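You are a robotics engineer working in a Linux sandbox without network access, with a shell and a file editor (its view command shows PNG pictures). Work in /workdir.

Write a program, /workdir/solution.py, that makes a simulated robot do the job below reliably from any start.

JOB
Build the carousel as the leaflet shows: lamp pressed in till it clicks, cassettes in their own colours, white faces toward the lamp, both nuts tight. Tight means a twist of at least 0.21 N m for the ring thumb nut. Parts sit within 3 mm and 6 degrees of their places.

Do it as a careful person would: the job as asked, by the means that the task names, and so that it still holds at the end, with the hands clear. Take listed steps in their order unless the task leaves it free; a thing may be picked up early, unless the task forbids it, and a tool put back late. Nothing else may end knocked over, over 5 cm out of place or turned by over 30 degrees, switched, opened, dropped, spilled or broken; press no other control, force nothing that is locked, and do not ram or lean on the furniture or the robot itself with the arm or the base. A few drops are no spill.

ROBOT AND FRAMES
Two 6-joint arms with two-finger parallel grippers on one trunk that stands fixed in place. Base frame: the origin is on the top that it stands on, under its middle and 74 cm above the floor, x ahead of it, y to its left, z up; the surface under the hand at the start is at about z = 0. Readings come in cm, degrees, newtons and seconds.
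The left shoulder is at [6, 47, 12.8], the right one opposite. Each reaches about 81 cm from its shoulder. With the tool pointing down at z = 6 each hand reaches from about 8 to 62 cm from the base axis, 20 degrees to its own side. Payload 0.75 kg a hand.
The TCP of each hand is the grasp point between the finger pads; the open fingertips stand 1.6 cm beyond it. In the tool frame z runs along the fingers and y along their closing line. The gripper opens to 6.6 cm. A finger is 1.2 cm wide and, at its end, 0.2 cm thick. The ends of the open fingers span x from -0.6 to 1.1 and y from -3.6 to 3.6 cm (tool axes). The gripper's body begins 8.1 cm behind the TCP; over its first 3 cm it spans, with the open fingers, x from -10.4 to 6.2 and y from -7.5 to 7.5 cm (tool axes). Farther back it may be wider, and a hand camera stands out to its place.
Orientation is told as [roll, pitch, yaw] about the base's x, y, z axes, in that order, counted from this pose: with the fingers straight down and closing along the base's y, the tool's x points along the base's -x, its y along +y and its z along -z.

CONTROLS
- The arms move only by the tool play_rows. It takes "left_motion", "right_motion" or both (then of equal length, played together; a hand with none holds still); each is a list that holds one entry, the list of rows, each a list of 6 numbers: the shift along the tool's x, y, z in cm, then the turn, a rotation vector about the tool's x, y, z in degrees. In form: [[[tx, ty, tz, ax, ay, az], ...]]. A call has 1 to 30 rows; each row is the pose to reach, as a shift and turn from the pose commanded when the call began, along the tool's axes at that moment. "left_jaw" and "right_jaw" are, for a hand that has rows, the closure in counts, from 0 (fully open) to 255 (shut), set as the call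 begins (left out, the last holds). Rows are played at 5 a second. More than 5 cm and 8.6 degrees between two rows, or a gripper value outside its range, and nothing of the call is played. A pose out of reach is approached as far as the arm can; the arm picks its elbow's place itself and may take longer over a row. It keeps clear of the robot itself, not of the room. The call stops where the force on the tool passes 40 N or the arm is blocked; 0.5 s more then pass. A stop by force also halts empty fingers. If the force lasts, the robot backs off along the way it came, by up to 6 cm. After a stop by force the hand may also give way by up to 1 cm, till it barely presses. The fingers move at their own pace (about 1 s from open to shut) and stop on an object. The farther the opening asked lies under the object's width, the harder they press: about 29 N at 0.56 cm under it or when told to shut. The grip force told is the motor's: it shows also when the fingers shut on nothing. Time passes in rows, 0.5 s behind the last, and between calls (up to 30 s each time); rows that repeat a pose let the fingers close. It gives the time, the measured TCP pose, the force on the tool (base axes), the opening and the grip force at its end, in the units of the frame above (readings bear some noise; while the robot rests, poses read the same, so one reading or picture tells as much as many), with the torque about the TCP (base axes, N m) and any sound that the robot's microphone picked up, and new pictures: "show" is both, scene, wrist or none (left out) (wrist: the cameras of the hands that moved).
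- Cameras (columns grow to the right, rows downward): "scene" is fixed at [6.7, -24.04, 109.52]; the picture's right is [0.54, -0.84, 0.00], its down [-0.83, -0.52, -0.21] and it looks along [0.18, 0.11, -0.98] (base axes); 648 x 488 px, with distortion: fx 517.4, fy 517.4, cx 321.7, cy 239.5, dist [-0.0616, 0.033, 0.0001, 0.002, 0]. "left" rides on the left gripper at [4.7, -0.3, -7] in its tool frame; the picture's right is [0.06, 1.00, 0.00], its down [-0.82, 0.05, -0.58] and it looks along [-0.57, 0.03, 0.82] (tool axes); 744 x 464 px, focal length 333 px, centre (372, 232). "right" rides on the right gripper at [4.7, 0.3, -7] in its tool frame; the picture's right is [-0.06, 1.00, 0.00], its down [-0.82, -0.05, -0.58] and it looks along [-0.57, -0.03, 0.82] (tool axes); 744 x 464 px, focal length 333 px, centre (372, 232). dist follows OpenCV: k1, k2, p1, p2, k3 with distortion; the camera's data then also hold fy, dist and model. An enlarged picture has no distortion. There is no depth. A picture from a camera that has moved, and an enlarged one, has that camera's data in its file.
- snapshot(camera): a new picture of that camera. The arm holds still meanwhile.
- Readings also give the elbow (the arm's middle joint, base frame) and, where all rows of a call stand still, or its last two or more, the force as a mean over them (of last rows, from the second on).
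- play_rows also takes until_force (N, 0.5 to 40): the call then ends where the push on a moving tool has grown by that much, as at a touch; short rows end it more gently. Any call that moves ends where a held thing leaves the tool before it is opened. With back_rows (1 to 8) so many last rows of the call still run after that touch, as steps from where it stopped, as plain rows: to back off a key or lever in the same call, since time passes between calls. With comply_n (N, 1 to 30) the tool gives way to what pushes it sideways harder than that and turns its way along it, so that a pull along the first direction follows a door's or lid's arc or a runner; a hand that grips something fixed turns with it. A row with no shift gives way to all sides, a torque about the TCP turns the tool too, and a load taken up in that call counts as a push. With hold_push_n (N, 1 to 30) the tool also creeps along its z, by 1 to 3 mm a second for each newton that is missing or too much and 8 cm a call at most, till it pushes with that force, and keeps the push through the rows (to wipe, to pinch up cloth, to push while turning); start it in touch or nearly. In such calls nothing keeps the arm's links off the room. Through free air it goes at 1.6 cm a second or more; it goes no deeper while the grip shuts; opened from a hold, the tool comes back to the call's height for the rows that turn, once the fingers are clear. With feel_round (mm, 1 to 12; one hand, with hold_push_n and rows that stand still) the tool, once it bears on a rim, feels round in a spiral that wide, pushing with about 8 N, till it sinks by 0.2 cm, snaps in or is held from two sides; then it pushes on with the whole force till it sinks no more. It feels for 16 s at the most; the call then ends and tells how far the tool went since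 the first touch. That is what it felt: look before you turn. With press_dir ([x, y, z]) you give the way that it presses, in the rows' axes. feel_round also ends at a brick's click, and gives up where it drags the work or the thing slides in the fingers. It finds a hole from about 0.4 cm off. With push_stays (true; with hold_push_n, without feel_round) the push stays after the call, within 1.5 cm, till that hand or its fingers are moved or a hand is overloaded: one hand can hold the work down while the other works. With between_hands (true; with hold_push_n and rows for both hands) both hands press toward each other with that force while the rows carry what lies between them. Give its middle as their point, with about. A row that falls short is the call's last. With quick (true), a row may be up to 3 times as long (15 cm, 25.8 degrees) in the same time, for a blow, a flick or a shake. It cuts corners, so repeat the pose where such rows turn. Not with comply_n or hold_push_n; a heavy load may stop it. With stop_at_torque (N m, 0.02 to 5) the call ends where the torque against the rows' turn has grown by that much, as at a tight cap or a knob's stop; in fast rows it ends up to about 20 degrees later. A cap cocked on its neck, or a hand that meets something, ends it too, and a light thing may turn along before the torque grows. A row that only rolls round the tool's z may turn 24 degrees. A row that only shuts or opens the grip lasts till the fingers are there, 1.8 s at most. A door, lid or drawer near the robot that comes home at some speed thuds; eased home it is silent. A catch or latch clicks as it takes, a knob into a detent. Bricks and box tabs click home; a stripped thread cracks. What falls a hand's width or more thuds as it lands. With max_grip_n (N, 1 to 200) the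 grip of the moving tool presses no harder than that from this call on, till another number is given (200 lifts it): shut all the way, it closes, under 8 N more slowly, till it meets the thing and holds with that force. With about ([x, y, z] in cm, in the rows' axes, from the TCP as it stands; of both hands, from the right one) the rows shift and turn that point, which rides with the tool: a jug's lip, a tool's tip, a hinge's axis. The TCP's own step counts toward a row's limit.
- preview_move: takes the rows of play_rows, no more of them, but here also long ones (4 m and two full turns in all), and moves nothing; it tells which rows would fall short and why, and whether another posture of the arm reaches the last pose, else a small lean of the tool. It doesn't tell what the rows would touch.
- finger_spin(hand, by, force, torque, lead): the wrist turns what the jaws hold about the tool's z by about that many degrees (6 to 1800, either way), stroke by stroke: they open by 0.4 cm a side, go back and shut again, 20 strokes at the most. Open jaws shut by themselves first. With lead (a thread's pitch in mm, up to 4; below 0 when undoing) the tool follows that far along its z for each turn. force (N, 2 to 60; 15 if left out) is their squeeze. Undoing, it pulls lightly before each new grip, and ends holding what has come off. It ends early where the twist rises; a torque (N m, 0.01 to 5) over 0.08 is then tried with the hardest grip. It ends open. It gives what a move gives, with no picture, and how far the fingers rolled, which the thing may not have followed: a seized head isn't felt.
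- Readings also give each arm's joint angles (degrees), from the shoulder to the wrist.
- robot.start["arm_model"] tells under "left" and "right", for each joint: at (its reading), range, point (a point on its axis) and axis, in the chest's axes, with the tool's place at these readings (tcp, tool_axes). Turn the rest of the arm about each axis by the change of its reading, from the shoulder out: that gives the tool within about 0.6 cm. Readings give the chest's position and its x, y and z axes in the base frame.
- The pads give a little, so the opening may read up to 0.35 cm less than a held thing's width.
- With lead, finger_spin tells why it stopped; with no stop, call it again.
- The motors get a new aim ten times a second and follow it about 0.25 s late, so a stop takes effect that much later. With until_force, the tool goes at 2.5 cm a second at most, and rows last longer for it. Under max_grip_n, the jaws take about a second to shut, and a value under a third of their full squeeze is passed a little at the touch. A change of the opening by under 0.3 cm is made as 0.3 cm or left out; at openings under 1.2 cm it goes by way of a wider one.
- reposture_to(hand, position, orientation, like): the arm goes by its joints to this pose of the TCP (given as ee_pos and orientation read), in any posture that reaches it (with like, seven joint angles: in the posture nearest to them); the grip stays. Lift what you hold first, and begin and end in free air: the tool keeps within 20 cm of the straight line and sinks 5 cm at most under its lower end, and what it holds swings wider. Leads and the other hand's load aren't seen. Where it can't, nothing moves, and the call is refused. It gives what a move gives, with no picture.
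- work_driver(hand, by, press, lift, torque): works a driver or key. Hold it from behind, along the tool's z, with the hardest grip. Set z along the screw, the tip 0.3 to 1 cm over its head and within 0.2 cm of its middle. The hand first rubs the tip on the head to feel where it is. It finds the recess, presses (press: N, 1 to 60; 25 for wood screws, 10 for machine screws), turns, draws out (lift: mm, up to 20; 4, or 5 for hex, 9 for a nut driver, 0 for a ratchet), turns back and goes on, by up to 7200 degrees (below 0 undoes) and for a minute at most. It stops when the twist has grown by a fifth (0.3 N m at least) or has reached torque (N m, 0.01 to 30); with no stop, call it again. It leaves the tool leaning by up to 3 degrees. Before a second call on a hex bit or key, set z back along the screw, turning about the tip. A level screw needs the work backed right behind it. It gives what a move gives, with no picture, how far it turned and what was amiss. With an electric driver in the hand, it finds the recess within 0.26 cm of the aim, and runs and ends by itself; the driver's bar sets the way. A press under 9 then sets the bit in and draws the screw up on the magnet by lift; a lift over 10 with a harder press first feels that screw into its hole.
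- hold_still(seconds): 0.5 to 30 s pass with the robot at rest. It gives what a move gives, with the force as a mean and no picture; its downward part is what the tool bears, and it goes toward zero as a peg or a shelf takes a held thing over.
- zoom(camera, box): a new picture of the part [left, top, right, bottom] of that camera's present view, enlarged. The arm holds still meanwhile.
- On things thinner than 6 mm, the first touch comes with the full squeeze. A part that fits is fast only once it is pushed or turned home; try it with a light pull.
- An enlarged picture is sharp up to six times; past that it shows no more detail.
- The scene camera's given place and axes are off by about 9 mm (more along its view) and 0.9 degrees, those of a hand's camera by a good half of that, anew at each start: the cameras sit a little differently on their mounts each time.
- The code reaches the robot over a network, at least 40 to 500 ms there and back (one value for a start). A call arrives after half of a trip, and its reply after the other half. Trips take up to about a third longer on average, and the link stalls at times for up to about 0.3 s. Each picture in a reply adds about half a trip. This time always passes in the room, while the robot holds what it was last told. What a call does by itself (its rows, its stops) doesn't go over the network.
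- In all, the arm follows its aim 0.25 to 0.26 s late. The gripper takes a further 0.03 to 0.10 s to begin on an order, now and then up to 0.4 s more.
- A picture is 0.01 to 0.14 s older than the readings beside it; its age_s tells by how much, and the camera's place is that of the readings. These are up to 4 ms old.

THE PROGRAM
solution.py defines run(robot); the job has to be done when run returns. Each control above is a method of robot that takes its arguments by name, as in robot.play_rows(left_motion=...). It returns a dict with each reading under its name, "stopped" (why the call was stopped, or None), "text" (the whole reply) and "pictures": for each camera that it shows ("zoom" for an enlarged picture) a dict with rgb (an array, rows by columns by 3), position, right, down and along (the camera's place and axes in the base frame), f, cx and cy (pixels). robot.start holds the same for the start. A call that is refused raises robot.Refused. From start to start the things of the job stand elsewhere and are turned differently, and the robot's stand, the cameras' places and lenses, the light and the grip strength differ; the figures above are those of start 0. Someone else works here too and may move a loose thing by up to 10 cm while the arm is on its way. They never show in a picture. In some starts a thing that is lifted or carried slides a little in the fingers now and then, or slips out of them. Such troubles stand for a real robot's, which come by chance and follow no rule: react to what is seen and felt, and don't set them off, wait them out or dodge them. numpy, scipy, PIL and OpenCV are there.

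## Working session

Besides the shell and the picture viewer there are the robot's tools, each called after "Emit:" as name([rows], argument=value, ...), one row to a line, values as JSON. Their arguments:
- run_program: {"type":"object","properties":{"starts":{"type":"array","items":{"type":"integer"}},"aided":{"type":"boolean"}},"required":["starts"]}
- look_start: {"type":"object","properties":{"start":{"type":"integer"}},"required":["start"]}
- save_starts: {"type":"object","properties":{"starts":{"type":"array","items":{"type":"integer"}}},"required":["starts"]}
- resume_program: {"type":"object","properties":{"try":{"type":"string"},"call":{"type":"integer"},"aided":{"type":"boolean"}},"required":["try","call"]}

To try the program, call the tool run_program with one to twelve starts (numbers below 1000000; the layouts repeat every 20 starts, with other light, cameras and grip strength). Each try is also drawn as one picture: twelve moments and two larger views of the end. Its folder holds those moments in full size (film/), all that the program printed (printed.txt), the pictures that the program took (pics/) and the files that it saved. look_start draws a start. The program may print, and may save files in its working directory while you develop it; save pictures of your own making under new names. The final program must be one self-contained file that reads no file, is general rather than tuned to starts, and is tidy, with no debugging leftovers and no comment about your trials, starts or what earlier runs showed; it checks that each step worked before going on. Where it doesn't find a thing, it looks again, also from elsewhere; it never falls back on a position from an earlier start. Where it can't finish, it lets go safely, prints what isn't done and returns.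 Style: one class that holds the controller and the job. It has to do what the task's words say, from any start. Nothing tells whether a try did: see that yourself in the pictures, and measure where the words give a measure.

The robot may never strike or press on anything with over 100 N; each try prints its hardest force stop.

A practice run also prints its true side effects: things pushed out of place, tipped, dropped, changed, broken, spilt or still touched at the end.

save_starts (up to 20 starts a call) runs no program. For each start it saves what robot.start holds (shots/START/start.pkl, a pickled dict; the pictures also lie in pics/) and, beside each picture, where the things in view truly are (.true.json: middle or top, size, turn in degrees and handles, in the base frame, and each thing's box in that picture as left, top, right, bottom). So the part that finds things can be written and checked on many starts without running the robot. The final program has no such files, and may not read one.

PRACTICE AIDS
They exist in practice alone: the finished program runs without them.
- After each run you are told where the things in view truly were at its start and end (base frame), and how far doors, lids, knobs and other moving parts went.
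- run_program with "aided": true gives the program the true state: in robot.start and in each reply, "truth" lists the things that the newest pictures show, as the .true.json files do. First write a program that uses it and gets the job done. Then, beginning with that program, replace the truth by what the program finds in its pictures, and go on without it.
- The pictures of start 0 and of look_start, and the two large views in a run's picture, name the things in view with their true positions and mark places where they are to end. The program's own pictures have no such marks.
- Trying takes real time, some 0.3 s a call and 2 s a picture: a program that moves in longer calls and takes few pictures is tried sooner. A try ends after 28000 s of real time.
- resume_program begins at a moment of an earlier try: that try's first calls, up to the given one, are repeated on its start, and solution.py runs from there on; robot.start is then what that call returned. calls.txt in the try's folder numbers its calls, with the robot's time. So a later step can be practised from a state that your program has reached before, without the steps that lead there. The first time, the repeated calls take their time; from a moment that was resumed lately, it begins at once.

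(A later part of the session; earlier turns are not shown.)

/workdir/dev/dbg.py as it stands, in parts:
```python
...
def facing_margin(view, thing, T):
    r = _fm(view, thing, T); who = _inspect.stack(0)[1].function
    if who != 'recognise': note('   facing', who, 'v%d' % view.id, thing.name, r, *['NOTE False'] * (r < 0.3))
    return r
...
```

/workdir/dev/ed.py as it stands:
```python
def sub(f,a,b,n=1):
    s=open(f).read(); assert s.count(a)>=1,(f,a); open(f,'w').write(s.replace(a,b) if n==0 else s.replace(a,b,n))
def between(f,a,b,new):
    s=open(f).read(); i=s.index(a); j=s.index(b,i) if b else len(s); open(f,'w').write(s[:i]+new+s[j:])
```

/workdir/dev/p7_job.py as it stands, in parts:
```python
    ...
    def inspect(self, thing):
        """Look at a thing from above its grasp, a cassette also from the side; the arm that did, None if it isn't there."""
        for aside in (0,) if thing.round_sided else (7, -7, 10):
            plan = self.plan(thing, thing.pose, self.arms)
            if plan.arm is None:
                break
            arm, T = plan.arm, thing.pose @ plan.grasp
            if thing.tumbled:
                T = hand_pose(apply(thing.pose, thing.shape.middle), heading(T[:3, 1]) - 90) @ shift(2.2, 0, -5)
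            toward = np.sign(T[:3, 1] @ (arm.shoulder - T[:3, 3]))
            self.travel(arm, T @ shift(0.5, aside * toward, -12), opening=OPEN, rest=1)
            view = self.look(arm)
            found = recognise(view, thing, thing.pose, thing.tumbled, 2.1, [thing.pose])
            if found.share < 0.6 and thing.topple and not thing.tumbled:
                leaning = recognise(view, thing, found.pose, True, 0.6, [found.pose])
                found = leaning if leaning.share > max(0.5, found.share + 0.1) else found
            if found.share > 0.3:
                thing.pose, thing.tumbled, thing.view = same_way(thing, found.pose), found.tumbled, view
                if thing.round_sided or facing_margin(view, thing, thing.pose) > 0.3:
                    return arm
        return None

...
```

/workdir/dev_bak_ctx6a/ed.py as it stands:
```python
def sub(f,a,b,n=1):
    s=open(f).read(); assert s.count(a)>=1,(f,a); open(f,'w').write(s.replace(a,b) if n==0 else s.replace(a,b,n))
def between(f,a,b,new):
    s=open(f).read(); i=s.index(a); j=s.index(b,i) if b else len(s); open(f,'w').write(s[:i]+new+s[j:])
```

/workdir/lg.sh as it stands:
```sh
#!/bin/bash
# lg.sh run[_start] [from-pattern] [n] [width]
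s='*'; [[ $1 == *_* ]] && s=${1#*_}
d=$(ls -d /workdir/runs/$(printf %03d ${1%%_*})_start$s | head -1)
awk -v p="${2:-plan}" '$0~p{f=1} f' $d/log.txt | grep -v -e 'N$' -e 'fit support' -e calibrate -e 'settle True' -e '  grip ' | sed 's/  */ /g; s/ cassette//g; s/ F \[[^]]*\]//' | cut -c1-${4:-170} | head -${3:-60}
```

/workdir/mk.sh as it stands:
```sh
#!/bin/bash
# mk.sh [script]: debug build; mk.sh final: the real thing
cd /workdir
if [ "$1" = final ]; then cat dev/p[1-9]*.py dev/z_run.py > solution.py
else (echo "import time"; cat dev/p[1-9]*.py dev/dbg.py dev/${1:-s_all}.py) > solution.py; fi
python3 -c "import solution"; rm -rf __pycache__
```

Emit:
run_program(starts=[19,11,0,22,26,27])

```text
start 19: the program ran to its end; ended at 1128 s after 785 calls; force stops 0; side effects: none; picture: runs/037_start19/film.png
truly, at the start (base frame, cm): carousel base middle [29.3, -21.0, 7.2], turned 101.0 degrees; red strip cassette middle [38.1, -2.2, 5.5], turned -168.0 degrees; orange strip cassette middle [50.2, -63.0, 1.5], turned 36.0 degrees; yellow strip cassette middle [29.8, 15.8, 5.5], turned -11.0 degrees; green strip cassette middle [44.8, -39.0, 5.5], turned -90.0 degrees; teal strip cassette middle [48.0, -46.5, 5.5], turned -103.0 degrees; blue strip cassette middle [36.2, 2.3, 5.5], turned 121.0 degrees; purple strip cassette middle [44.8, -45.0, 5.5], turned -90.0 degrees; brown strip cassette middle [23.4, 16.0, 5.5], turned 175.0 degrees; filter sleeve middle [40.1, 14.1, 6.1], turned 57.0 degrees; carousel top ring middle [28.7, -51.1, 2.2], turned -14.0 degrees; arc lamp middle [43.5, 0.0, 5.7], turned -90.0 degrees; ring thumb nut middle [23.2, 10.0, 1.4], turned -169.0 degrees; ring thumb nut middle [26.8, 4.3, 1.4], turned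 -33.0 degrees; lamp tray middle [35.0, 6.0, 1.1], turned -90.0 degrees; light carousel leaflet middle [61.2, -18.8, 13.3], turned -91.0 degrees
truly, at the end (base frame, cm): carousel base middle [29.3, -21.0, 7.2], turned 102.0 degrees; red strip cassette middle [34.9, -26.0, 7.0], turned -133.0 degrees; orange strip cassette middle [36.8, -21.8, 7.0], turned -96.0 degrees; yellow strip cassette middle [35.8, -17.2, 7.0], turned -60.0 degrees; green strip cassette middle [32.4, -14.1, 7.0], turned -24.0 degrees; teal strip cassette middle [23.6, -15.8, 7.0], turned 48.0 degrees; blue strip cassette middle [21.6, -20.1, 7.0], turned 84.0 degrees; purple strip cassette middle [22.6, -24.7, 7.0], turned 120.0 degrees; brown strip cassette middle [26.1, -27.9, 7.0], turned 155.0 degrees; filter sleeve middle [29.2, -20.9, 7.6], turned -5.0 degrees; carousel top ring middle [29.2, -20.9, 13.4], turned -78.0 degrees; arc lamp middle [29.3, -21.0, 7.2], turned -92.0 degrees; ring thumb nut middle [30.8, -28.4, 13.8], turned 47.0 degrees; ring thumb nut middle [27.7, -13.5, 13.8], turned -62.0 degrees; ring tray middle [35.0, -48.0, 1.1], turned -90.0 degrees; teal test t-shirt middle [50.0, 35.6, 2.8], its own corners (two of the hem, then the upper outer ends) [[56.3, 33.8, 0.2], [53.4, 42.5, 0.2], [50.4, 45.2, 0.1], [54.4, 27.4, 0.1]], the middle of its top edge [40.0, 37.7, 0.2], 20% lying open
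The carousel is built.

start 11: the program ran to its end; ended at 1303 s after 742 calls; force stops 0; side effects: none; picture: runs/037_start11/film.png
truly, at the start (base frame, cm): carousel base middle [27.4, -21.0, 7.2], turned 94.0 degrees; red strip cassette middle [36.7, 4.5, 5.5], turned 112.0 degrees; orange strip cassette middle [44.8, -51.0, 5.5], turned -90.0 degrees; yellow strip cassette middle [29.6, 15.3, 5.5], turned 82.0 degrees; green strip cassette middle [47.7, -40.6, 5.5], turned -93.0 degrees; teal strip cassette middle [46.2, -59.7, 5.5], turned 6.0 degrees; blue strip cassette middle [24.1, 8.8, 5.5], turned -111.0 degrees; purple strip cassette middle [44.8, -45.0, 5.5], turned -90.0 degrees; brown strip cassette middle [26.1, 18.1, 5.5], turned 114.0 degrees; filter sleeve middle [36.7, 16.6, 6.1], turned -174.0 degrees; carousel top ring middle [32.3, -46.3, 2.5], turned -100.0 degrees; arc lamp middle [40.9, 1.0, 5.7], turned -96.0 degrees; ring thumb nut middle [23.5, 13.9, 1.4], turned -96.0 degrees; ring thumb nut middle [37.8, 9.9, 1.4], turned -150.0 degrees; lamp tray middle [33.1, 7.8, 1.1], turned -96.0 degrees; black dosing tube middle [53.2, -63.1, 0.3]
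truly, at the end (base frame, cm): carousel base middle [27.4, -21.0, 7.2], turned 94.0 degrees; red strip cassette middle [32.2, -26.8, 7.0], turned -139.0 degrees; orange strip cassette middle [34.7, -22.8, 7.0], turned -104.0 degrees; yellow strip cassette middle [34.4, -18.2, 7.0], turned -67.0 degrees; green strip cassette middle [31.4, -14.5, 7.0], turned -31.0 degrees; teal strip cassette middle [22.4, -15.3, 7.0], turned 40.0 degrees; blue strip cassette middle [19.9, -19.3, 7.0], turned 76.0 degrees; purple strip cassette middle [20.3, -23.9, 7.0], turned 113.0 degrees; brown strip cassette middle [23.3, -27.5, 7.0], turned 148.0 degrees; filter sleeve middle [27.3, -21.0, 7.6], turned 131.0 degrees; carousel top ring middle [27.3, -21.0, 13.4], turned -85.0 degrees; arc lamp middle [27.4, -21.0, 7.2], turned -105.0 degrees; ring thumb nut middle [26.8, -13.5, 13.8], turned -126.0 degrees; ring thumb nut middle [27.9, -28.6, 13.8], turned 72.0 degrees; ring tray middle [35.0, -48.0, 1.1], turned -90.0 degrees; teal test t-shirt middle [50.0, 35.6, 2.8], its own corners (two of the hem, then the upper outer ends) [[56.3, 33.8, 0.2], [53.4, 42.5, 0.2], [50.4, 45.2, 0.1], [54.4, 27.4, 0.1]], the middle of its top edge [40.0, 37.7, 0.2], 20% lying open
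The carousel is built.

start 0: the program ran to its end; ended at 1093 s after 744 calls; force stops 0; side effects: none; picture: runs/037_start0/film.png
truly, at the start (base frame, cm): carousel base middle [28.3, -21.0, 7.2], turned 76.0 degrees; red strip cassette middle [30.0, 11.0, 5.5], turned 65.0 degrees; orange strip cassette middle [44.8, -51.0, 5.5], turned -90.0 degrees; yellow strip cassette middle [37.0, 10.0, 5.5], turned -54.0 degrees; green strip cassette middle [44.8, -39.0, 5.5], turned -90.0 degrees; teal strip cassette middle [48.3, -42.0, 5.5], turned 88.0 degrees; blue strip cassette middle [24.8, 16.3, 5.5], turned 7.0 degrees; purple strip cassette middle [44.8, -45.0, 5.5], turned -90.0 degrees; brown strip cassette middle [30.3, 15.8, 5.5], turned 98.0 degrees; filter sleeve middle [37.6, 0.5, 6.1], turned 157.0 degrees; carousel top ring middle [30.5, -54.4, 2.4], turned 143.0 degrees; arc lamp middle [43.5, 0.0, 5.7], turned -90.0 degrees; ring thumb nut middle [45.3, 13.8, 1.4], turned 65.0 degrees; ring thumb nut middle [22.2, 9.2, 1.4], turned 16.0 degrees; lamp tray middle [35.0, 6.0, 1.1], turned -90.0 degrees; teal test t-shirt middle [50.0, 35.6, 2.8], its own corners (two of the hem, then the upper outer ends) [[56.3, 33.8, 0.2], [53.4, 42.5, 0.2], [50.4, 45.2, 0.1], [54.4, 27.4, 0.1]], the middle of its top edge [40.0, 37.7, 0.2], 20% lying open
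truly, at the end (base frame, cm): carousel base middle [28.3, -21.0, 7.2], turned 76.0 degrees; red strip cassette middle [31.1, -28.0, 7.0], turned -157.0 degrees; orange strip cassette middle [34.8, -25.0, 7.0], turned -122.0 degrees; yellow strip cassette middle [35.9, -20.4, 7.0], turned -86.0 degrees; green strip cassette middle [34.0, -16.1, 7.0], turned -50.0 degrees; teal strip cassette middle [25.4, -14.0, 7.0], turned 22.0 degrees; blue strip cassette middle [21.8, -17.0, 7.0], turned 58.0 degrees; purple strip cassette middle [20.7, -21.6, 7.0], turned 94.0 degrees; brown strip cassette middle [22.4, -25.9, 7.0], turned 130.0 degrees; filter sleeve middle [28.2, -21.0, 7.6], turned 99.0 degrees; carousel top ring middle [28.2, -21.0, 13.4], turned 76.0 degrees; arc lamp middle [28.3, -21.0, 7.2], turned -60.0 degrees; ring thumb nut middle [26.5, -28.4, 13.8], turned -105.0 degrees; ring thumb nut middle [30.1, -13.6, 13.8], turned -77.0 degrees; ring tray middle [35.0, -48.0, 1.1], turned -90.0 degrees; teal test t-shirt middle [50.0, 35.6, 2.8], its own corners (two of the hem, then the upper outer ends) [[56.3, 33.8, 0.2], [53.4, 42.5, 0.2], [50.4, 45.2, 0.1], [54.4, 27.4, 0.1]], the middle of its top edge [40.0, 37.7, 0.2], 20% lying open
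The carousel is built.

start 22: the program ran to its end; ended at 963 s after 635 calls; force stops 0; side effects: none; picture: runs/037_start22/film.png
truly, at the start (base frame, cm): carousel base middle [26.1, -25.5, 7.2], turned -10.0 degrees; red strip cassette middle [22.3, 5.8, 5.5], turned 73.0 degrees; orange strip cassette middle [44.8, -56.0, 5.5], turned -90.0 degrees; yellow strip cassette middle [36.9, 7.2, 5.5], turned -165.0 degrees; green strip cassette middle [44.8, -44.0, 5.5], turned -90.0 degrees; teal strip cassette middle [44.8, -62.0, 5.5], turned -90.0 degrees; blue strip cassette middle [35.6, -7.6, 5.5], turned -105.0 degrees; purple strip cassette middle [47.3, -49.6, 5.5], turned -81.0 degrees; brown strip cassette middle [29.1, 3.1, 5.5], turned 42.0 degrees; filter sleeve middle [22.5, -0.6, 6.1], turned -8.0 degrees; carousel top ring middle [29.8, -55.6, 2.4], turned 12.0 degrees; arc lamp middle [42.8, -4.6, 5.7], turned -90.0 degrees; ring thumb nut middle [27.2, 8.8, 1.4], turned -15.0 degrees; ring thumb nut middle [27.6, -8.1, 1.4], turned 174.0 degrees; lamp tray middle [34.3, 1.3, 1.1], turned -90.0 degrees; light carousel leaflet middle [61.1, -24.3, 13.3], turned -91.0 degrees
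truly, at the end (base frame, cm): carousel base middle [26.1, -25.5, 7.2], turned -10.0 degrees; red strip cassette middle [19.3, -28.9, 7.0], turned 116.0 degrees; orange strip cassette middle [22.6, -32.2, 7.0], turned 152.0 degrees; yellow strip cassette middle [27.2, -33.1, 7.0], turned -172.0 degrees; green strip cassette middle [31.4, -31.0, 7.0], turned -136.0 degrees; teal strip cassette middle [33.0, -22.2, 7.0], turned -65.0 degrees; blue strip cassette middle [29.8, -18.8, 7.0], turned -28.0 degrees; purple strip cassette middle [25.0, -18.0, 7.0], turned 8.0 degrees; brown strip cassette middle [20.8, -20.1, 7.0], turned 44.0 degrees; filter sleeve middle [26.1, -25.5, 7.6], turned -19.0 degrees; carousel top ring middle [26.1, -25.5, 13.4], turned 170.0 degrees; arc lamp middle [26.1, -25.5, 7.2], turned -85.0 degrees; ring thumb nut middle [18.6, -24.2, 13.8], turned -70.0 degrees; ring thumb nut middle [33.6, -26.9, 13.8], turned 147.0 degrees; ring tray middle [35.0, -53.0, 1.1], turned -90.0 degrees; teal test t-shirt middle [50.0, 30.6, 2.8], its own corners (two of the hem, then the upper outer ends) [[56.3, 28.8, 0.2], [53.4, 37.5, 0.2], [50.4, 40.2, 0.1], [54.4, 22.4, 0.1]], the middle of its top edge [40.0, 32.7, 0.2], 20% lying open
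The carousel is built.

start 26: the program ran to its end; ended at 1256 s after 651 calls; force stops 0; side effects: none; picture: runs/037_start26/film.png
truly, at the start (base frame, cm): carousel base middle [32.0, -21.6, 7.2], turned -86.0 degrees; red strip cassette middle [33.1, 15.3, 5.5], turned 72.0 degrees; orange strip cassette middle [44.8, -51.0, 5.5], turned -90.0 degrees; yellow strip cassette middle [28.2, 9.7, 5.5], turned -123.0 degrees; green strip cassette middle [47.2, -40.8, 5.5], turned -112.0 degrees; teal strip cassette middle [44.8, -57.0, 5.5], turned -90.0 degrees; blue strip cassette middle [36.6, -2.0, 5.5], turned -78.0 degrees; purple strip cassette middle [49.2, -33.8, 5.0], turned 160.0 degrees; brown strip cassette middle [33.5, 1.9, 5.5], turned 170.0 degrees; filter sleeve middle [43.8, 13.1, 6.1], turned 173.0 degrees; carousel top ring middle [33.4, -60.7, 2.3], turned 3.0 degrees; arc lamp middle [40.9, -1.4, 5.7], turned -90.0 degrees; ring thumb nut middle [35.3, 6.4, 1.4], turned 110.0 degrees; ring thumb nut middle [24.9, 4.0, 1.4], turned -12.0 degrees; lamp tray middle [32.4, 4.6, 1.1], turned -90.0 degrees; light carousel leaflet middle [62.0, -21.0, 13.3], turned -90.0 degrees
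truly, at the end (base frame, cm): carousel base middle [32.0, -21.7, 7.2], turned -86.0 degrees; red strip cassette middle [27.1, -15.8, 7.0], turned 40.0 degrees; orange strip cassette middle [24.6, -19.8, 7.0], turned 76.0 degrees; yellow strip cassette middle [25.0, -24.4, 7.0], turned 111.0 degrees; green strip cassette middle [27.9, -28.0, 7.0], turned 148.0 degrees; teal strip cassette middle [36.9, -27.5, 7.0], turned -140.0 degrees; blue strip cassette middle [39.4, -23.5, 7.0], turned -104.0 degrees; purple strip cassette middle [39.1, -18.9, 7.0], turned -69.0 degrees; brown strip cassette middle [36.2, -15.2, 7.0], turned -33.0 degrees; filter sleeve middle [32.0, -21.7, 7.6], turned 118.0 degrees; carousel top ring middle [32.0, -21.7, 13.4], turned 94.0 degrees; arc lamp middle [32.0, -21.7, 7.2], turned -86.0 degrees; ring thumb nut middle [31.5, -14.1, 13.8], turned 88.0 degrees; ring thumb nut middle [32.5, -29.2, 13.8], turned -55.0 degrees; ring tray middle [35.0, -48.0, 1.1], turned -90.0 degrees; teal test t-shirt middle [50.0, 35.6, 2.8], its own corners (two of the hem, then the upper outer ends) [[56.3, 33.8, 0.2], [53.4, 42.5, 0.2], [50.4, 45.2, 0.1], [54.4, 27.4, 0.1]], the middle of its top edge [40.0, 37.7, 0.2], 20% lying open
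The carousel is built.

start 27: the program ran to its end; ended at 1276 s after 665 calls; force stops 0; side effects: none; picture: runs/037_start27/film.png
truly, at the start (base frame, cm): carousel base middle [22.3, -20.5, 7.2], turned -10.0 degrees; red strip cassette middle [36.8, -2.6, 5.5], turned 95.0 degrees; orange strip cassette middle [44.8, -51.0, 5.5], turned -90.0 degrees; yellow strip cassette middle [28.9, 16.4, 5.5], turned 173.0 degrees; green strip cassette middle [44.8, -39.0, 5.5], turned -90.0 degrees; teal strip cassette middle [44.8, -57.0, 5.5], turned -90.0 degrees; blue strip cassette middle [38.7, 15.9, 5.5], turned 141.0 degrees; purple strip cassette middle [44.8, -45.0, 5.5], turned -90.0 degrees; brown strip cassette middle [23.7, 16.4, 5.5], turned -85.0 degrees; filter sleeve middle [39.8, 6.6, 6.1], turned -163.0 degrees; carousel top ring middle [33.5, -44.8, 2.2], turned 87.0 degrees; arc lamp middle [43.5, 0.0, 5.7], turned -90.0 degrees; ring thumb nut middle [29.9, -2.5, 1.4], turned -172.0 degrees; ring thumb nut middle [22.8, 6.2, 1.4], turned -13.0 degrees; lamp tray middle [35.0, 6.0, 1.1], turned -90.0 degrees; light carousel leaflet middle [61.2, -18.6, 13.3], turned -90.0 degrees
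truly, at the end (base frame, cm): carousel base middle [22.2, -20.3, 7.2], turned -12.0 degrees; red strip cassette middle [15.3, -23.5, 7.0], turned 114.0 degrees; orange strip cassette middle [18.4, -26.9, 7.0], turned 150.0 degrees; yellow strip cassette middle [23.1, -27.8, 7.0], turned -173.0 degrees; green strip cassette middle [27.3, -25.9, 7.0], turned -138.0 degrees; teal strip cassette middle [29.1, -17.2, 7.0], turned -66.0 degrees; blue strip cassette middle [26.0, -13.8, 7.0], turned -30.0 degrees; purple strip cassette middle [21.4, -12.8, 7.0], turned 6.0 degrees; brown strip cassette middle [17.1, -14.7, 7.0], turned 42.0 degrees; filter sleeve middle [22.2, -20.4, 7.6], turned 155.0 degrees; carousel top ring middle [22.3, -20.3, 13.4], turned 169.0 degrees; arc lamp middle [22.2, -20.3, 7.2], turned -72.0 degrees; ring thumb nut middle [29.7, -21.9, 13.8], turned -155.0 degrees; ring thumb nut middle [14.8, -18.8, 13.8], turned 36.0 degrees; ring tray middle [35.0, -48.0, 1.1], turned -90.0 degrees; teal test t-shirt middle [50.0, 35.6, 2.8], its own corners (two of the hem, then the upper outer ends) [[56.3, 33.8, 0.2], [53.4, 42.5, 0.2], [50.4, 45.2, 0.1], [54.4, 27.4, 0.1]], the middle of its top edge [40.0, 37.7, 0.2], 20% lying open
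The carousel is built.
```

```bash
cd /workdir && ls runs/037_start19 | grep -v ck_; ls runs/037_start19/film | head -20; ls runs/037_start19/pics | tail -3; python3 an.py 37 8; grep -h facing runs/037_*/log.txt | awk '{print $4, $8}' | sort -k1,1 -k2,2n | awk '{a[$1]=a[$1]" "$2} END{for(k in a) print k, substr(a[k],1,120)}'
```

```text
calls.txt
dbg.pkl
film
film.png
log.txt
pics
printed.txt
solution.py
trace.pkl
00_0s.png
01_41s.png
02_81s.png
03_137s.png
04_195s.png
05_275s.png
06_379s.png
07_522s.png
08_714s.png
09_835s.png
10_978s.png
11_1128s.png
826_right.png
832_right.json
832_right.png
== 037_start0  744 1093.3 real 713.88 MB 333 5
   49 locate second nut False [45.36 13.73 0.63] 63.35 0.17
   110 facing inspect v28 brown -0.00 NOTE False
   197 facing inspect v44 blue 0.25 NOTE False
   313 facing inspect v66 yellow -0.00 NOTE False
   408 facing inspect v82 red 0.25 NOTE False
== 037_start11  742 1303.1 real 788.75 MB 330 2
   108 facing inspect v28 brown -0.00 NOTE False
   324 facing inspect v65 yellow 0.00 NOTE False
== 037_start19  785 1127.6 real 733.95 MB 338 6
   115 facing inspect v28 brown -0.00 NOTE False
   218 facing inspect v44 blue 0.00 NOTE False
   339 facing inspect v66 yellow 0.00 NOTE False
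   377 facing faces_lamp v72 yellow 0.16 NOTE False
   435 facing inspect v79 orange -0.00 NOTE False
   464 facing faces_lamp v85 orange 0.22 NOTE False
== 037_start22  635 963.0 real 679.83 MB 325 1
   270 facing inspect v58 yellow 0.00 NOTE False
== 037_start26  651 1255.5 real 753.08 MB 330 2
   258 facing inspect v58 yellow -0.00 NOTE False
   346 facing inspect v74 red 0.00 NOTE False
== 037_start27  665 1275.4 real 785.12 MB 334 4
   110 facing inspect v28 brown 0.00 NOTE False
   200 facing inspect v44 blue -0.00 NOTE False
   323 facing inspect v66 yellow 0.00 NOTE False
   401 fit see_load v81 red 0.87 [0.1 -0.3 -0.4 -1.3 -0.6 0.1]
inspect  -0.00 -0.00 -0.00 -0.00 -0.00 -0.00 -0.00 0.00 0.00 0.00 0.00 0.00 0.00 0.00 0.25 0.25 0.62 0.66 0.67 0.71 0.72 0.76 0.
faces_lamp  0.16 0.22 0.36 0.43 0.45 0.46 0.50 0.51 0.57 0.59 0.60 0.62 0.62 0.63 0.64 0.64 0.66 0.66 0.71 0.71 0.71 0.74 0.74 0.77
```

View /workdir/runs/037_start19/film.png

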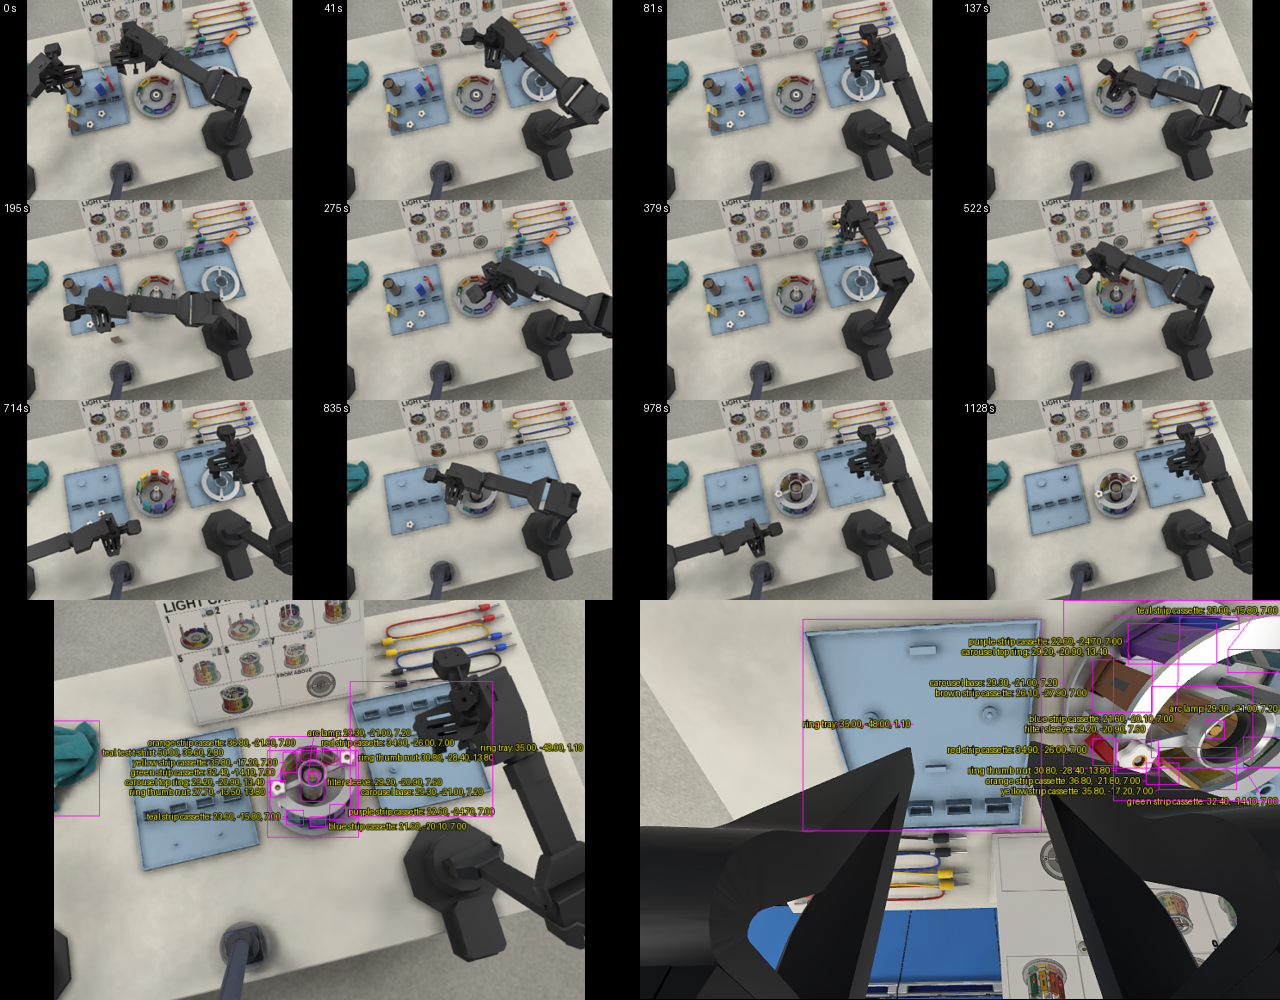

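```bash
cd /workdir/dev && python3 - <<'E'
from ed import *
f='p7_job.py'
sub(f,"toward = np.sign(T[:3, 1] @ (arm.shoulder - T[:3, 3]))","toward = np.sign(T[:3, 1] @ (arm.shoulder + [22, 0, 0] - T[:3, 3]))")
sub('dbg.py',"*['NOTE False'] * (r < 0.3))","*['NOTE False'] * (r < (0.1 if who == 'faces_lamp' else -0.01)))")
E
cd ..
rm -rf runs/00[2-9]_* runs/01*_* ; df -h . | tail -1; ./mk.sh
```

```text
/dev/vda        252G   15G   67G  18% /
```

Emit:
run_program(starts=[28,29,30,31,32,33])

```text
start 28: the program ran to its end; ended at 925 s after 657 calls; force stops 0; side effects: none; picture: runs/038_start28/film.png
truly, at the start (base frame, cm): carousel base middle [31.8, -21.1, 7.2], turned -92.0 degrees; red strip cassette middle [24.5, 15.6, 5.5], turned 64.0 degrees; orange strip cassette middle [44.8, -51.0, 5.5], turned -90.0 degrees; yellow strip cassette middle [34.9, 16.7, 5.5], turned -47.0 degrees; green strip cassette middle [44.8, -39.0, 5.5], turned -90.0 degrees; teal strip cassette middle [44.8, -57.0, 5.5], turned -90.0 degrees; blue strip cassette middle [39.2, -3.0, 5.5], turned 179.0 degrees; purple strip cassette middle [44.8, -45.0, 5.5], turned -90.0 degrees; brown strip cassette middle [27.7, -4.4, 5.5], turned 42.0 degrees; filter sleeve middle [23.7, 7.5, 6.1], turned 79.0 degrees; carousel top ring middle [32.3, -56.5, 2.5], turned -91.0 degrees; arc lamp middle [43.5, 0.0, 5.7], turned -90.0 degrees; ring thumb nut middle [39.1, 1.0, 1.4], turned -73.0 degrees; ring thumb nut middle [36.3, 9.5, 1.4], turned -104.0 degrees; lamp tray middle [35.0, 6.0, 1.1], turned -90.0 degrees; light carousel leaflet middle [61.6, -20.3, 13.3], turned -88.0 degrees
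truly, at the end (base frame, cm): carousel base middle [31.7, -21.1, 7.2], turned -91.0 degrees; red strip cassette middle [27.3, -14.8, 7.0], turned 34.0 degrees; orange strip cassette middle [24.4, -18.6, 7.0], turned 71.0 degrees; yellow strip cassette middle [24.3, -23.2, 7.0], turned 107.0 degrees; green strip cassette middle [27.1, -27.1, 7.0], turned 143.0 degrees; teal strip cassette middle [36.0, -27.3, 7.0], turned -145.0 degrees; blue strip cassette middle [38.8, -23.5, 7.0], turned -109.0 degrees; purple strip cassette middle [38.9, -18.8, 7.0], turned -73.0 degrees; brown strip cassette middle [36.2, -15.0, 7.0], turned -37.0 degrees; filter sleeve middle [31.7, -21.1, 7.6], turned 47.0 degrees; carousel top ring middle [31.6, -21.1, 13.4], turned -91.0 degrees; arc lamp middle [31.7, -21.1, 7.2], turned -102.0 degrees; ring thumb nut middle [31.5, -28.7, 13.8], turned -89.0 degrees; ring thumb nut middle [31.8, -13.5, 13.8], turned -177.0 degrees; ring tray middle [35.0, -48.0, 1.1], turned -90.0 degrees; teal test t-shirt middle [50.0, 35.6, 2.8], its own corners (two of the hem, then the upper outer ends) [[56.3, 33.8, 0.2], [53.4, 42.5, 0.2], [50.4, 45.2, 0.1], [54.4, 27.4, 0.1]], the middle of its top edge [40.0, 37.7, 0.2], 20% lying open
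The carousel is built.

start 29: the program ran to its end; ended at 1014 s after 692 calls; force stops 0; side effects: none; picture: runs/038_start29/film.png
truly, at the start (base frame, cm): carousel base middle [30.4, -21.2, 7.2], turned -91.0 degrees; red strip cassette middle [47.8, 12.4, 5.5], turned -68.0 degrees; orange strip cassette middle [47.4, -58.2, 5.5], turned 87.0 degrees; yellow strip cassette middle [36.4, 15.6, 5.5], turned -33.0 degrees; green strip cassette middle [47.8, -45.7, 5.5], turned 81.0 degrees; teal strip cassette middle [47.4, -50.4, 5.5], turned -110.0 degrees; blue strip cassette middle [31.1, 17.2, 5.5], turned -107.0 degrees; purple strip cassette middle [47.4, -41.9, 5.5], turned -176.0 degrees; brown strip cassette middle [37.3, 6.7, 5.5], turned 65.0 degrees; filter sleeve middle [42.3, 16.1, 6.1], turned 18.0 degrees; carousel top ring middle [32.0, -43.9, 2.4], turned -80.0 degrees; arc lamp middle [44.4, 0.5, 5.7], turned -90.0 degrees; ring thumb nut middle [25.7, -0.9, 1.4], turned 33.0 degrees; ring thumb nut middle [26.5, 6.1, 1.4], turned 111.0 degrees; lamp tray middle [35.9, 6.5, 1.1], turned -90.0 degrees; teal test t-shirt middle [50.0, 35.6, 2.8], its own corners (two of the hem, then the upper outer ends) [[56.3, 33.8, 0.2], [53.4, 42.5, 0.2], [50.4, 45.2, 0.1], [54.4, 27.4, 0.1]], the middle of its top edge [40.0, 37.7, 0.2], 20% lying open
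truly, at the end (base frame, cm): carousel base middle [30.4, -21.2, 7.2], turned -91.0 degrees; red strip cassette middle [26.1, -15.0, 7.0], turned 35.0 degrees; orange strip cassette middle [23.3, -18.8, 7.0], turned 71.0 degrees; yellow strip cassette middle [23.1, -23.4, 7.0], turned 107.0 degrees; green strip cassette middle [25.9, -27.3, 7.0], turned 143.0 degrees; teal strip cassette middle [34.8, -27.5, 7.0], turned -145.0 degrees; blue strip cassette middle [37.6, -23.7, 7.0], turned -109.0 degrees; purple strip cassette middle [37.7, -19.0, 7.0], turned -73.0 degrees; brown strip cassette middle [35.0, -15.1, 7.0], turned -37.0 degrees; filter sleeve middle [30.5, -21.3, 7.6], turned -42.0 degrees; carousel top ring middle [30.5, -21.3, 13.4], turned -91.0 degrees; arc lamp middle [30.4, -21.2, 7.2], turned -90.0 degrees; ring thumb nut middle [30.3, -28.8, 13.8], turned -18.0 degrees; ring thumb nut middle [30.6, -13.6, 13.8], turned 69.0 degrees; ring tray middle [34.9, -48.0, 1.1], turned -90.0 degrees; teal test t-shirt middle [50.0, 35.6, 2.8], its own corners (two of the hem, then the upper outer ends) [[56.3, 33.8, 0.2], [53.4, 42.5, 0.2], [50.4, 45.2, 0.1], [54.4, 27.4, 0.1]], the middle of its top edge [40.0, 37.7, 0.2], 20% lying open
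The carousel is built.

start 30: the program ran to its end; ended at 1156 s after 713 calls; force stops 0; side effects: none; picture: runs/038_start30/film.png
truly, at the start (base frame, cm): carousel base middle [29.6, -20.5, 7.2], turned -99.0 degrees; red strip cassette middle [37.7, 0.6, 5.5], turned -60.0 degrees; orange strip cassette middle [44.8, -51.0, 5.5], turned -90.0 degrees; yellow strip cassette middle [47.0, 16.4, 5.5], turned -97.0 degrees; green strip cassette middle [44.8, -39.0, 5.5], turned -90.0 degrees; teal strip cassette middle [44.8, -57.0, 5.5], turned -90.0 degrees; blue strip cassette middle [25.7, -2.3, 5.5], turned -171.0 degrees; purple strip cassette middle [44.8, -45.0, 5.5], turned -90.0 degrees; brown strip cassette middle [29.5, 4.9, 5.5], turned 30.0 degrees; filter sleeve middle [38.4, 8.4, 6.1], turned -138.0 degrees; carousel top ring middle [30.9, -51.8, 2.3], turned -62.0 degrees; arc lamp middle [43.9, 0.0, 5.7], turned -92.0 degrees; ring thumb nut middle [26.3, 9.8, 1.4], turned 73.0 degrees; ring thumb nut middle [26.0, 16.2, 1.4], turned 71.0 degrees; lamp tray middle [35.5, 6.2, 1.1], turned -92.0 degrees; light carousel leaflet middle [62.1, -18.6, 13.3], turned -88.0 degrees
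truly, at the end (base frame, cm): carousel base middle [29.6, -20.5, 7.2], turned -99.0 degrees; red strip cassette middle [26.2, -13.8, 7.0], turned 27.0 degrees; orange strip cassette middle [22.8, -17.1, 7.0], turned 63.0 degrees; yellow strip cassette middle [22.1, -21.8, 7.0], turned 98.0 degrees; green strip cassette middle [24.3, -25.9, 7.0], turned 135.0 degrees; teal strip cassette middle [33.1, -27.4, 7.0], turned -153.0 degrees; blue strip cassette middle [36.4, -24.0, 7.0], turned -117.0 degrees; purple strip cassette middle [37.1, -19.4, 7.0], turned -81.0 degrees; brown strip cassette middle [35.0, -15.2, 7.0], turned -45.0 degrees; filter sleeve middle [29.7, -20.6, 7.6], turned 169.0 degrees; carousel top ring middle [29.6, -20.6, 13.4], turned -99.0 degrees; arc lamp middle [29.6, -20.5, 7.2], turned -85.0 degrees; ring thumb nut middle [28.4, -28.0, 13.8], turned 60.0 degrees; ring thumb nut middle [30.8, -13.0, 13.8], turned 76.0 degrees; ring tray middle [35.0, -48.0, 1.1], turned -90.0 degrees; teal test t-shirt middle [50.0, 35.6, 2.8], its own corners (two of the hem, then the upper outer ends) [[56.3, 33.8, 0.2], [53.4, 42.5, 0.2], [50.4, 45.2, 0.1], [54.4, 27.4, 0.1]], the middle of its top edge [40.0, 37.7, 0.2], 20% lying open
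The carousel is built.

start 31: the program ran to its end; ended at 1071 s after 744 calls; force stops 0; side effects: none; picture: runs/038_start31/film.png
truly, at the start (base frame, cm): carousel base middle [27.4, -21.0, 7.2], turned 94.0 degrees; red strip cassette middle [36.7, 4.5, 5.5], turned 112.0 degrees; orange strip cassette middle [44.8, -51.0, 5.5], turned -90.0 degrees; yellow strip cassette middle [29.6, 15.3, 5.5], turned 82.0 degrees; green strip cassette middle [47.7, -40.6, 5.5], turned -93.0 degrees; teal strip cassette middle [46.2, -59.7, 5.5], turned 6.0 degrees; blue strip cassette middle [24.1, 8.8, 5.5], turned -111.0 degrees; purple strip cassette middle [44.8, -45.0, 5.5], turned -90.0 degrees; brown strip cassette middle [26.1, 18.1, 5.5], turned 114.0 degrees; filter sleeve middle [36.7, 16.6, 6.1], turned -174.0 degrees; carousel top ring middle [32.3, -46.3, 2.5], turned -100.0 degrees; arc lamp middle [40.9, 1.0, 5.7], turned -96.0 degrees; ring thumb nut middle [23.5, 13.9, 1.4], turned -96.0 degrees; ring thumb nut middle [37.8, 9.9, 1.4], turned -150.0 degrees; lamp tray middle [33.1, 7.8, 1.1], turned -96.0 degrees; black dosing tube middle [53.2, -63.1, 0.3]
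truly, at the end (base frame, cm): carousel base middle [27.4, -21.1, 7.2], turned 94.0 degrees; red strip cassette middle [32.3, -26.9, 7.0], turned -140.0 degrees; orange strip cassette middle [34.7, -22.9, 7.0], turned -104.0 degrees; yellow strip cassette middle [34.4, -18.3, 7.0], turned -68.0 degrees; green strip cassette middle [31.4, -14.7, 7.0], turned -32.0 degrees; teal strip cassette middle [22.5, -15.3, 7.0], turned 40.0 degrees; blue strip cassette middle [20.0, -19.2, 7.0], turned 76.0 degrees; purple strip cassette middle [20.3, -23.9, 7.0], turned 112.0 degrees; brown strip cassette middle [23.3, -27.4, 7.0], turned 148.0 degrees; filter sleeve middle [27.3, -21.0, 7.6], turned 130.0 degrees; carousel top ring middle [27.5, -21.0, 13.4], turned -86.0 degrees; arc lamp middle [27.4, -21.1, 7.2], turned -104.0 degrees; ring thumb nut middle [26.9, -13.5, 13.8], turned -127.0 degrees; ring thumb nut middle [27.9, -28.6, 13.8], turned 73.0 degrees; ring tray middle [35.0, -48.0, 1.1], turned -90.0 degrees; teal test t-shirt middle [50.0, 35.6, 2.8], its own corners (two of the hem, then the upper outer ends) [[56.3, 33.8, 0.2], [53.4, 42.5, 0.2], [50.4, 45.2, 0.1], [54.4, 27.4, 0.1]], the middle of its top edge [40.0, 37.7, 0.2], 20% lying open
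The carousel is built.

start 32: the program ran to its end; ended at 1366 s after 756 calls; force stops 0; side effects: none; picture: runs/038_start32/film.png
truly, at the start (base frame, cm): carousel base middle [34.9, -21.5, 7.2], turned 77.0 degrees; red strip cassette middle [36.4, 7.5, 5.5], turned -173.0 degrees; orange strip cassette middle [26.9, -41.5, 5.5], turned -19.0 degrees; yellow strip cassette middle [38.8, 16.8, 5.5], turned 78.0 degrees; green strip cassette middle [44.8, -39.0, 5.5], turned -90.0 degrees; teal strip cassette middle [44.8, -57.0, 5.5], turned -90.0 degrees; blue strip cassette middle [31.9, 15.4, 5.5], turned -94.0 degrees; purple strip cassette middle [44.8, -45.0, 5.5], turned -90.0 degrees; brown strip cassette middle [37.7, -6.0, 5.5], turned 179.0 degrees; filter sleeve middle [37.4, 0.9, 6.1], turned -5.0 degrees; carousel top ring middle [30.8, -59.4, 2.4], turned 67.0 degrees; arc lamp middle [41.8, -0.3, 5.7], turned -94.0 degrees; ring thumb nut middle [25.5, 18.0, 1.4], turned -141.0 degrees; ring thumb nut middle [26.3, 12.3, 1.4], turned -28.0 degrees; lamp tray middle [33.7, 6.2, 1.1], turned -94.0 degrees; teal test t-shirt middle [50.0, 35.6, 2.8], its own corners (two of the hem, then the upper outer ends) [[56.3, 33.8, 0.2], [53.4, 42.5, 0.2], [50.4, 45.2, 0.1], [54.4, 27.4, 0.1]], the middle of its top edge [40.0, 37.7, 0.2], 20% lying open
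truly, at the end (base frame, cm): carousel base middle [34.9, -21.5, 7.2], turned 77.0 degrees; red strip cassette middle [37.9, -28.4, 7.0], turned -157.0 degrees; orange strip cassette middle [41.4, -25.4, 7.0], turned -121.0 degrees; yellow strip cassette middle [42.5, -20.9, 7.0], turned -84.0 degrees; green strip cassette middle [40.6, -16.5, 7.0], turned -49.0 degrees; teal strip cassette middle [32.0, -14.4, 7.0], turned 23.0 degrees; blue strip cassette middle [28.3, -17.6, 7.0], turned 59.0 degrees; purple strip cassette middle [27.3, -22.1, 7.0], turned 95.0 degrees; brown strip cassette middle [29.2, -26.5, 7.0], turned 131.0 degrees; filter sleeve middle [34.8, -21.5, 7.6], turned -64.0 degrees; carousel top ring middle [34.9, -21.5, 13.4], turned 77.0 degrees; arc lamp middle [34.9, -21.5, 7.2], turned -48.0 degrees; ring thumb nut middle [33.2, -28.9, 13.8], turned 127.0 degrees; ring thumb nut middle [36.6, -14.1, 13.8], turned -116.0 degrees; ring tray middle [35.0, -48.0, 1.1], turned -90.0 degrees; teal test t-shirt middle [50.0, 35.6, 2.8], its own corners (two of the hem, then the upper outer ends) [[56.3, 33.8, 0.2], [53.4, 42.5, 0.2], [50.4, 45.2, 0.1], [54.4, 27.4, 0.1]], the middle of its top edge [40.0, 37.7, 0.2], 20% lying open
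The carousel is built.

start 33: the program ran to its end; ended at 265 s after 152 calls; force stops 0; side effects: none; picture: runs/038_start33/film.png
truly, at the start (base frame, cm): carousel base middle [30.2, -26.1, 7.2], turned -95.0 degrees; red strip cassette middle [34.9, 6.7, 5.5], turned -146.0 degrees; orange strip cassette middle [44.8, -56.0, 5.5], turned -90.0 degrees; yellow strip cassette middle [25.4, -8.8, 5.5], turned 16.0 degrees; green strip cassette middle [26.3, -43.6, 5.5], turned -138.0 degrees; teal strip cassette middle [44.8, -62.0, 5.5], turned -90.0 degrees; blue strip cassette middle [38.8, 11.2, 5.5], turned -4.0 degrees; purple strip cassette middle [44.8, -50.0, 5.5], turned -90.0 degrees; brown strip cassette middle [24.3, 11.4, 5.5], turned 173.0 degrees; filter sleeve middle [37.7, -2.2, 6.1], turned -159.0 degrees; carousel top ring middle [29.3, -61.0, 2.2], turned 89.0 degrees; arc lamp middle [43.5, -5.0, 5.7], turned -90.0 degrees; ring thumb nut middle [45.8, 11.3, 1.4], turned -82.0 degrees; ring thumb nut middle [23.6, -1.5, 1.4], turned -25.0 degrees; light carousel leaflet middle [62.1, -25.1, 13.3], turned -91.0 degrees; lamp tray middle [35.0, 1.0, 1.1], turned -90.0 degrees
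truly, at the end (base frame, cm): carousel base middle [30.2, -26.1, 7.2], turned -95.0 degrees; red strip cassette middle [34.9, 6.7, 5.5], turned -146.0 degrees; orange strip cassette middle [44.8, -56.0, 5.5], turned -90.0 degrees; yellow strip cassette middle [25.4, -8.8, 5.5], turned 16.0 degrees; green strip cassette middle [26.3, -43.6, 5.5], turned -138.0 degrees; teal strip cassette middle [44.8, -62.0, 5.5], turned -90.0 degrees; blue strip cassette middle [38.8, 11.2, 5.5], turned -4.0 degrees; purple strip cassette middle [44.8, -50.0, 5.5], turned -90.0 degrees; brown strip cassette middle [24.3, 11.4, 5.5], turned 173.0 degrees; filter sleeve middle [37.7, -2.2, 6.1], turned -159.0 degrees; carousel top ring middle [29.3, -61.0, 2.2], turned 89.0 degrees; arc lamp middle [32.4, -24.4, 4.6], turned -56.0 degrees; ring thumb nut middle [45.8, 11.3, 1.4], turned -82.0 degrees; ring thumb nut middle [23.6, -1.5, 1.4], turned -25.0 degrees; ring tray middle [35.0, -53.0, 1.1], turned -90.0 degrees; teal test t-shirt middle [50.0, 30.6, 2.8], its own corners (two of the hem, then the upper outer ends) [[56.3, 28.8, 0.2], [53.4, 37.5, 0.2], [50.4, 40.2, 0.1], [54.4, 22.4, 0.1]], the middle of its top edge [40.0, 32.7, 0.2], 20% lying open
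Stopped, because the right arm can't reach [ 36. -22.  17.]. Not done: lamp, brown cassette, purple cassette, blue cassette, teal cassette, green cassette, yellow cassette, orange cassette, red cassette, filter sleeve, top ring, first nut, second nut.
```

```bash
cd /workdir && python3 an.py 38 8; ./lg.sh 38_33 'plan lamp' 40 170
```

```text
== 038_start28  657 924.6 real 776.92 MB 329 1
   452 fit see_load v89 top ring 0.74 [0.1 -0.0 -0.5 -0.1 -0.0 -0.6]
== 038_start29  692 1013.9 real 823.59 MB 331 3
   308 fit see_load v63 yellow 0.87 [0.1 0.1 -0.8 1.3 -0.5 0.7]
   363 fit see_load v72 orange 0.85 [0.0 0.1 -0.5 -0.2 -0.0 -0.4]
   419 fit see_load v81 red 0.83 [0.0 0.1 -0.6 0.4 -0.1 -0.5]
== 038_start30  713 1155.6 real 869.00 MB 335 0
== 038_start31  744 1070.7 real 839.87 MB 331 0
== 038_start32  756 1365.5 real 958.02 MB 333 6
   604 fit take v112 second nut 0.12 [0.2 1.0 -0.0 -0.1 0.0 -3.0]
   604 take left second nut False
   607 fit inspect v113 second nut 0.00 [-0.0 0.8 -0.1 -0.1 -0.0 -0.6]
   607 fit inspect v113 second nut 0.00 [0.4 -0.1 -0.1 -7.6 -2.3 -7.4]
   607 inspect second nut False
   624 search second nut None
== 038_start33  152 264.5 real 251.22 MB 340 21
   48 locate second nut False [45.53 10.95 0.34] 2.37 0.06
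   64 fit see_load v22 lamp 0.56 [0.8 0.4 -1.2 1.7 -3.7 0.0]
   72 lower lamp False
   72 press_in lamp False
   83 lower lamp False
   83 press_in lamp False
   89 fit bring_over v27 lamp 0.44 [-0.0 -0.0 0.0 -0.0 -0.0 0.0]
   94 lower lamp False
 50 112.5 plan lamp right True 0.75 grasp [0. 0. 9.6] tilt 4.00
 53 115.6 fit take v21 lamp 0.83 [-0.03 0.03 0.05 0.23 -0.03 -0.01]
 58 122.5 descend right 0.00
 61 126.7 take right lamp True
 64 130.9 fit see_load v22 lamp 0.56 [ 0.75 0.38 -1.16 1.74 -3.67 0.01]
 64 130.9 load True [ 0.26 -0.15 10.92] [ 68.16 -166.15 -1.59] 1.76
 64 130.9 fit see_base v22 base 0.77 [ 0.02 -0.01 0.01 -0.39 -0.07 -0.08]
 67 135.0 fit see_base v23 base 0.76 [ 0.01 0.02 0.01 0.48 -0.26 0.09]
 67 135.0 fit bring_over v23 lamp 0.57 [-0. 0.01 0. 0.01 0.01 -0. ]
 70 139.4 bring_over lamp True
 71 141.5 < play_rows stopped in row 7 (right hand): FORCE; 
 72 143.1 < play_rows stopped in row 3 (right hand): FORCE; 
 72 143.1 descend right 1.24
 72 143.1 lower lamp False
 72 143.1 press_in lamp False
 75 146.3 fit see_load v24 lamp 0.56 [-0.04 -0.09 -0.19 -1.05 1.02 0. ]
 75 146.3 load True [ 0.34 -0.19 11.11] [ 67.68 -164.96 -2.69] 1.76
 75 146.3 fit see_base v24 base 0.74 [ 0.01 -0.02 -0.01 -0.38 0.35 0. ]
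 78 150.5 fit see_base v25 base 0.75 [-0.03 0.02 -0.01 0.2 -0.09 0.01]
 78 150.5 fit bring_over v25 lamp 0.54 [-0.01 -0.01 0.05 -0.01 -0.01 0. ]
 81 155.0 bring_over lamp True
 82 157.1 < play_rows stopped in row 6 (right hand): FORCE; 
 83 158.6 < play_rows stopped in row 3 (right hand): FORCE; 
 83 158.6 descend right 1.05
 83 158.6 lower lamp False
 83 158.6 press_in lamp False
 86 161.8 fit see_load v26 lamp 0.52 [-0.07 -0.01 -0.02 -0.27 0.59 0.01]
 86 161.8 load True [ 0.41 -0.16 11.13] [ 67.43 -164.37 -2.81] 1.76
 86 161.8 fit see_base v26 base 0.74 [ 0.03 -0.02 0.02 -0.12 0.11 0.03]
 89 165.9 fit see_base v27 base 0.75 [-0.03 0.04 0.02 0.16 -0.15 -0.04]
 89 165.9 fit bring_over v27 lamp 0.44 [-0. -0.02 0.03 -0.02 -0. 0. ]
 92 170.2 bring_over lamp True
 93 172.3 < play_rows stopped in row 7 (right hand): FORCE; 
 94 173.8 < play_rows stopped in row 3 (right hand): FORCE; 
 94 173.8 descend right 0.97
 94 173.8 lower lamp False
 94 173.8 press_in lamp False
 97 176.9 fit see_load v28 lamp 0.56 [-0.52 -0.4 0. -2.48 3.19 0.03]
 97 176.9 load True [ 1.07 -0.15 11.1 ] [ 66. -160.84 -5. ] 1.76
 97 176.9 fit see_base v28 base 0.71 [-0.01 -0.04 -0.04 -0.23 0.18 0.06]
```

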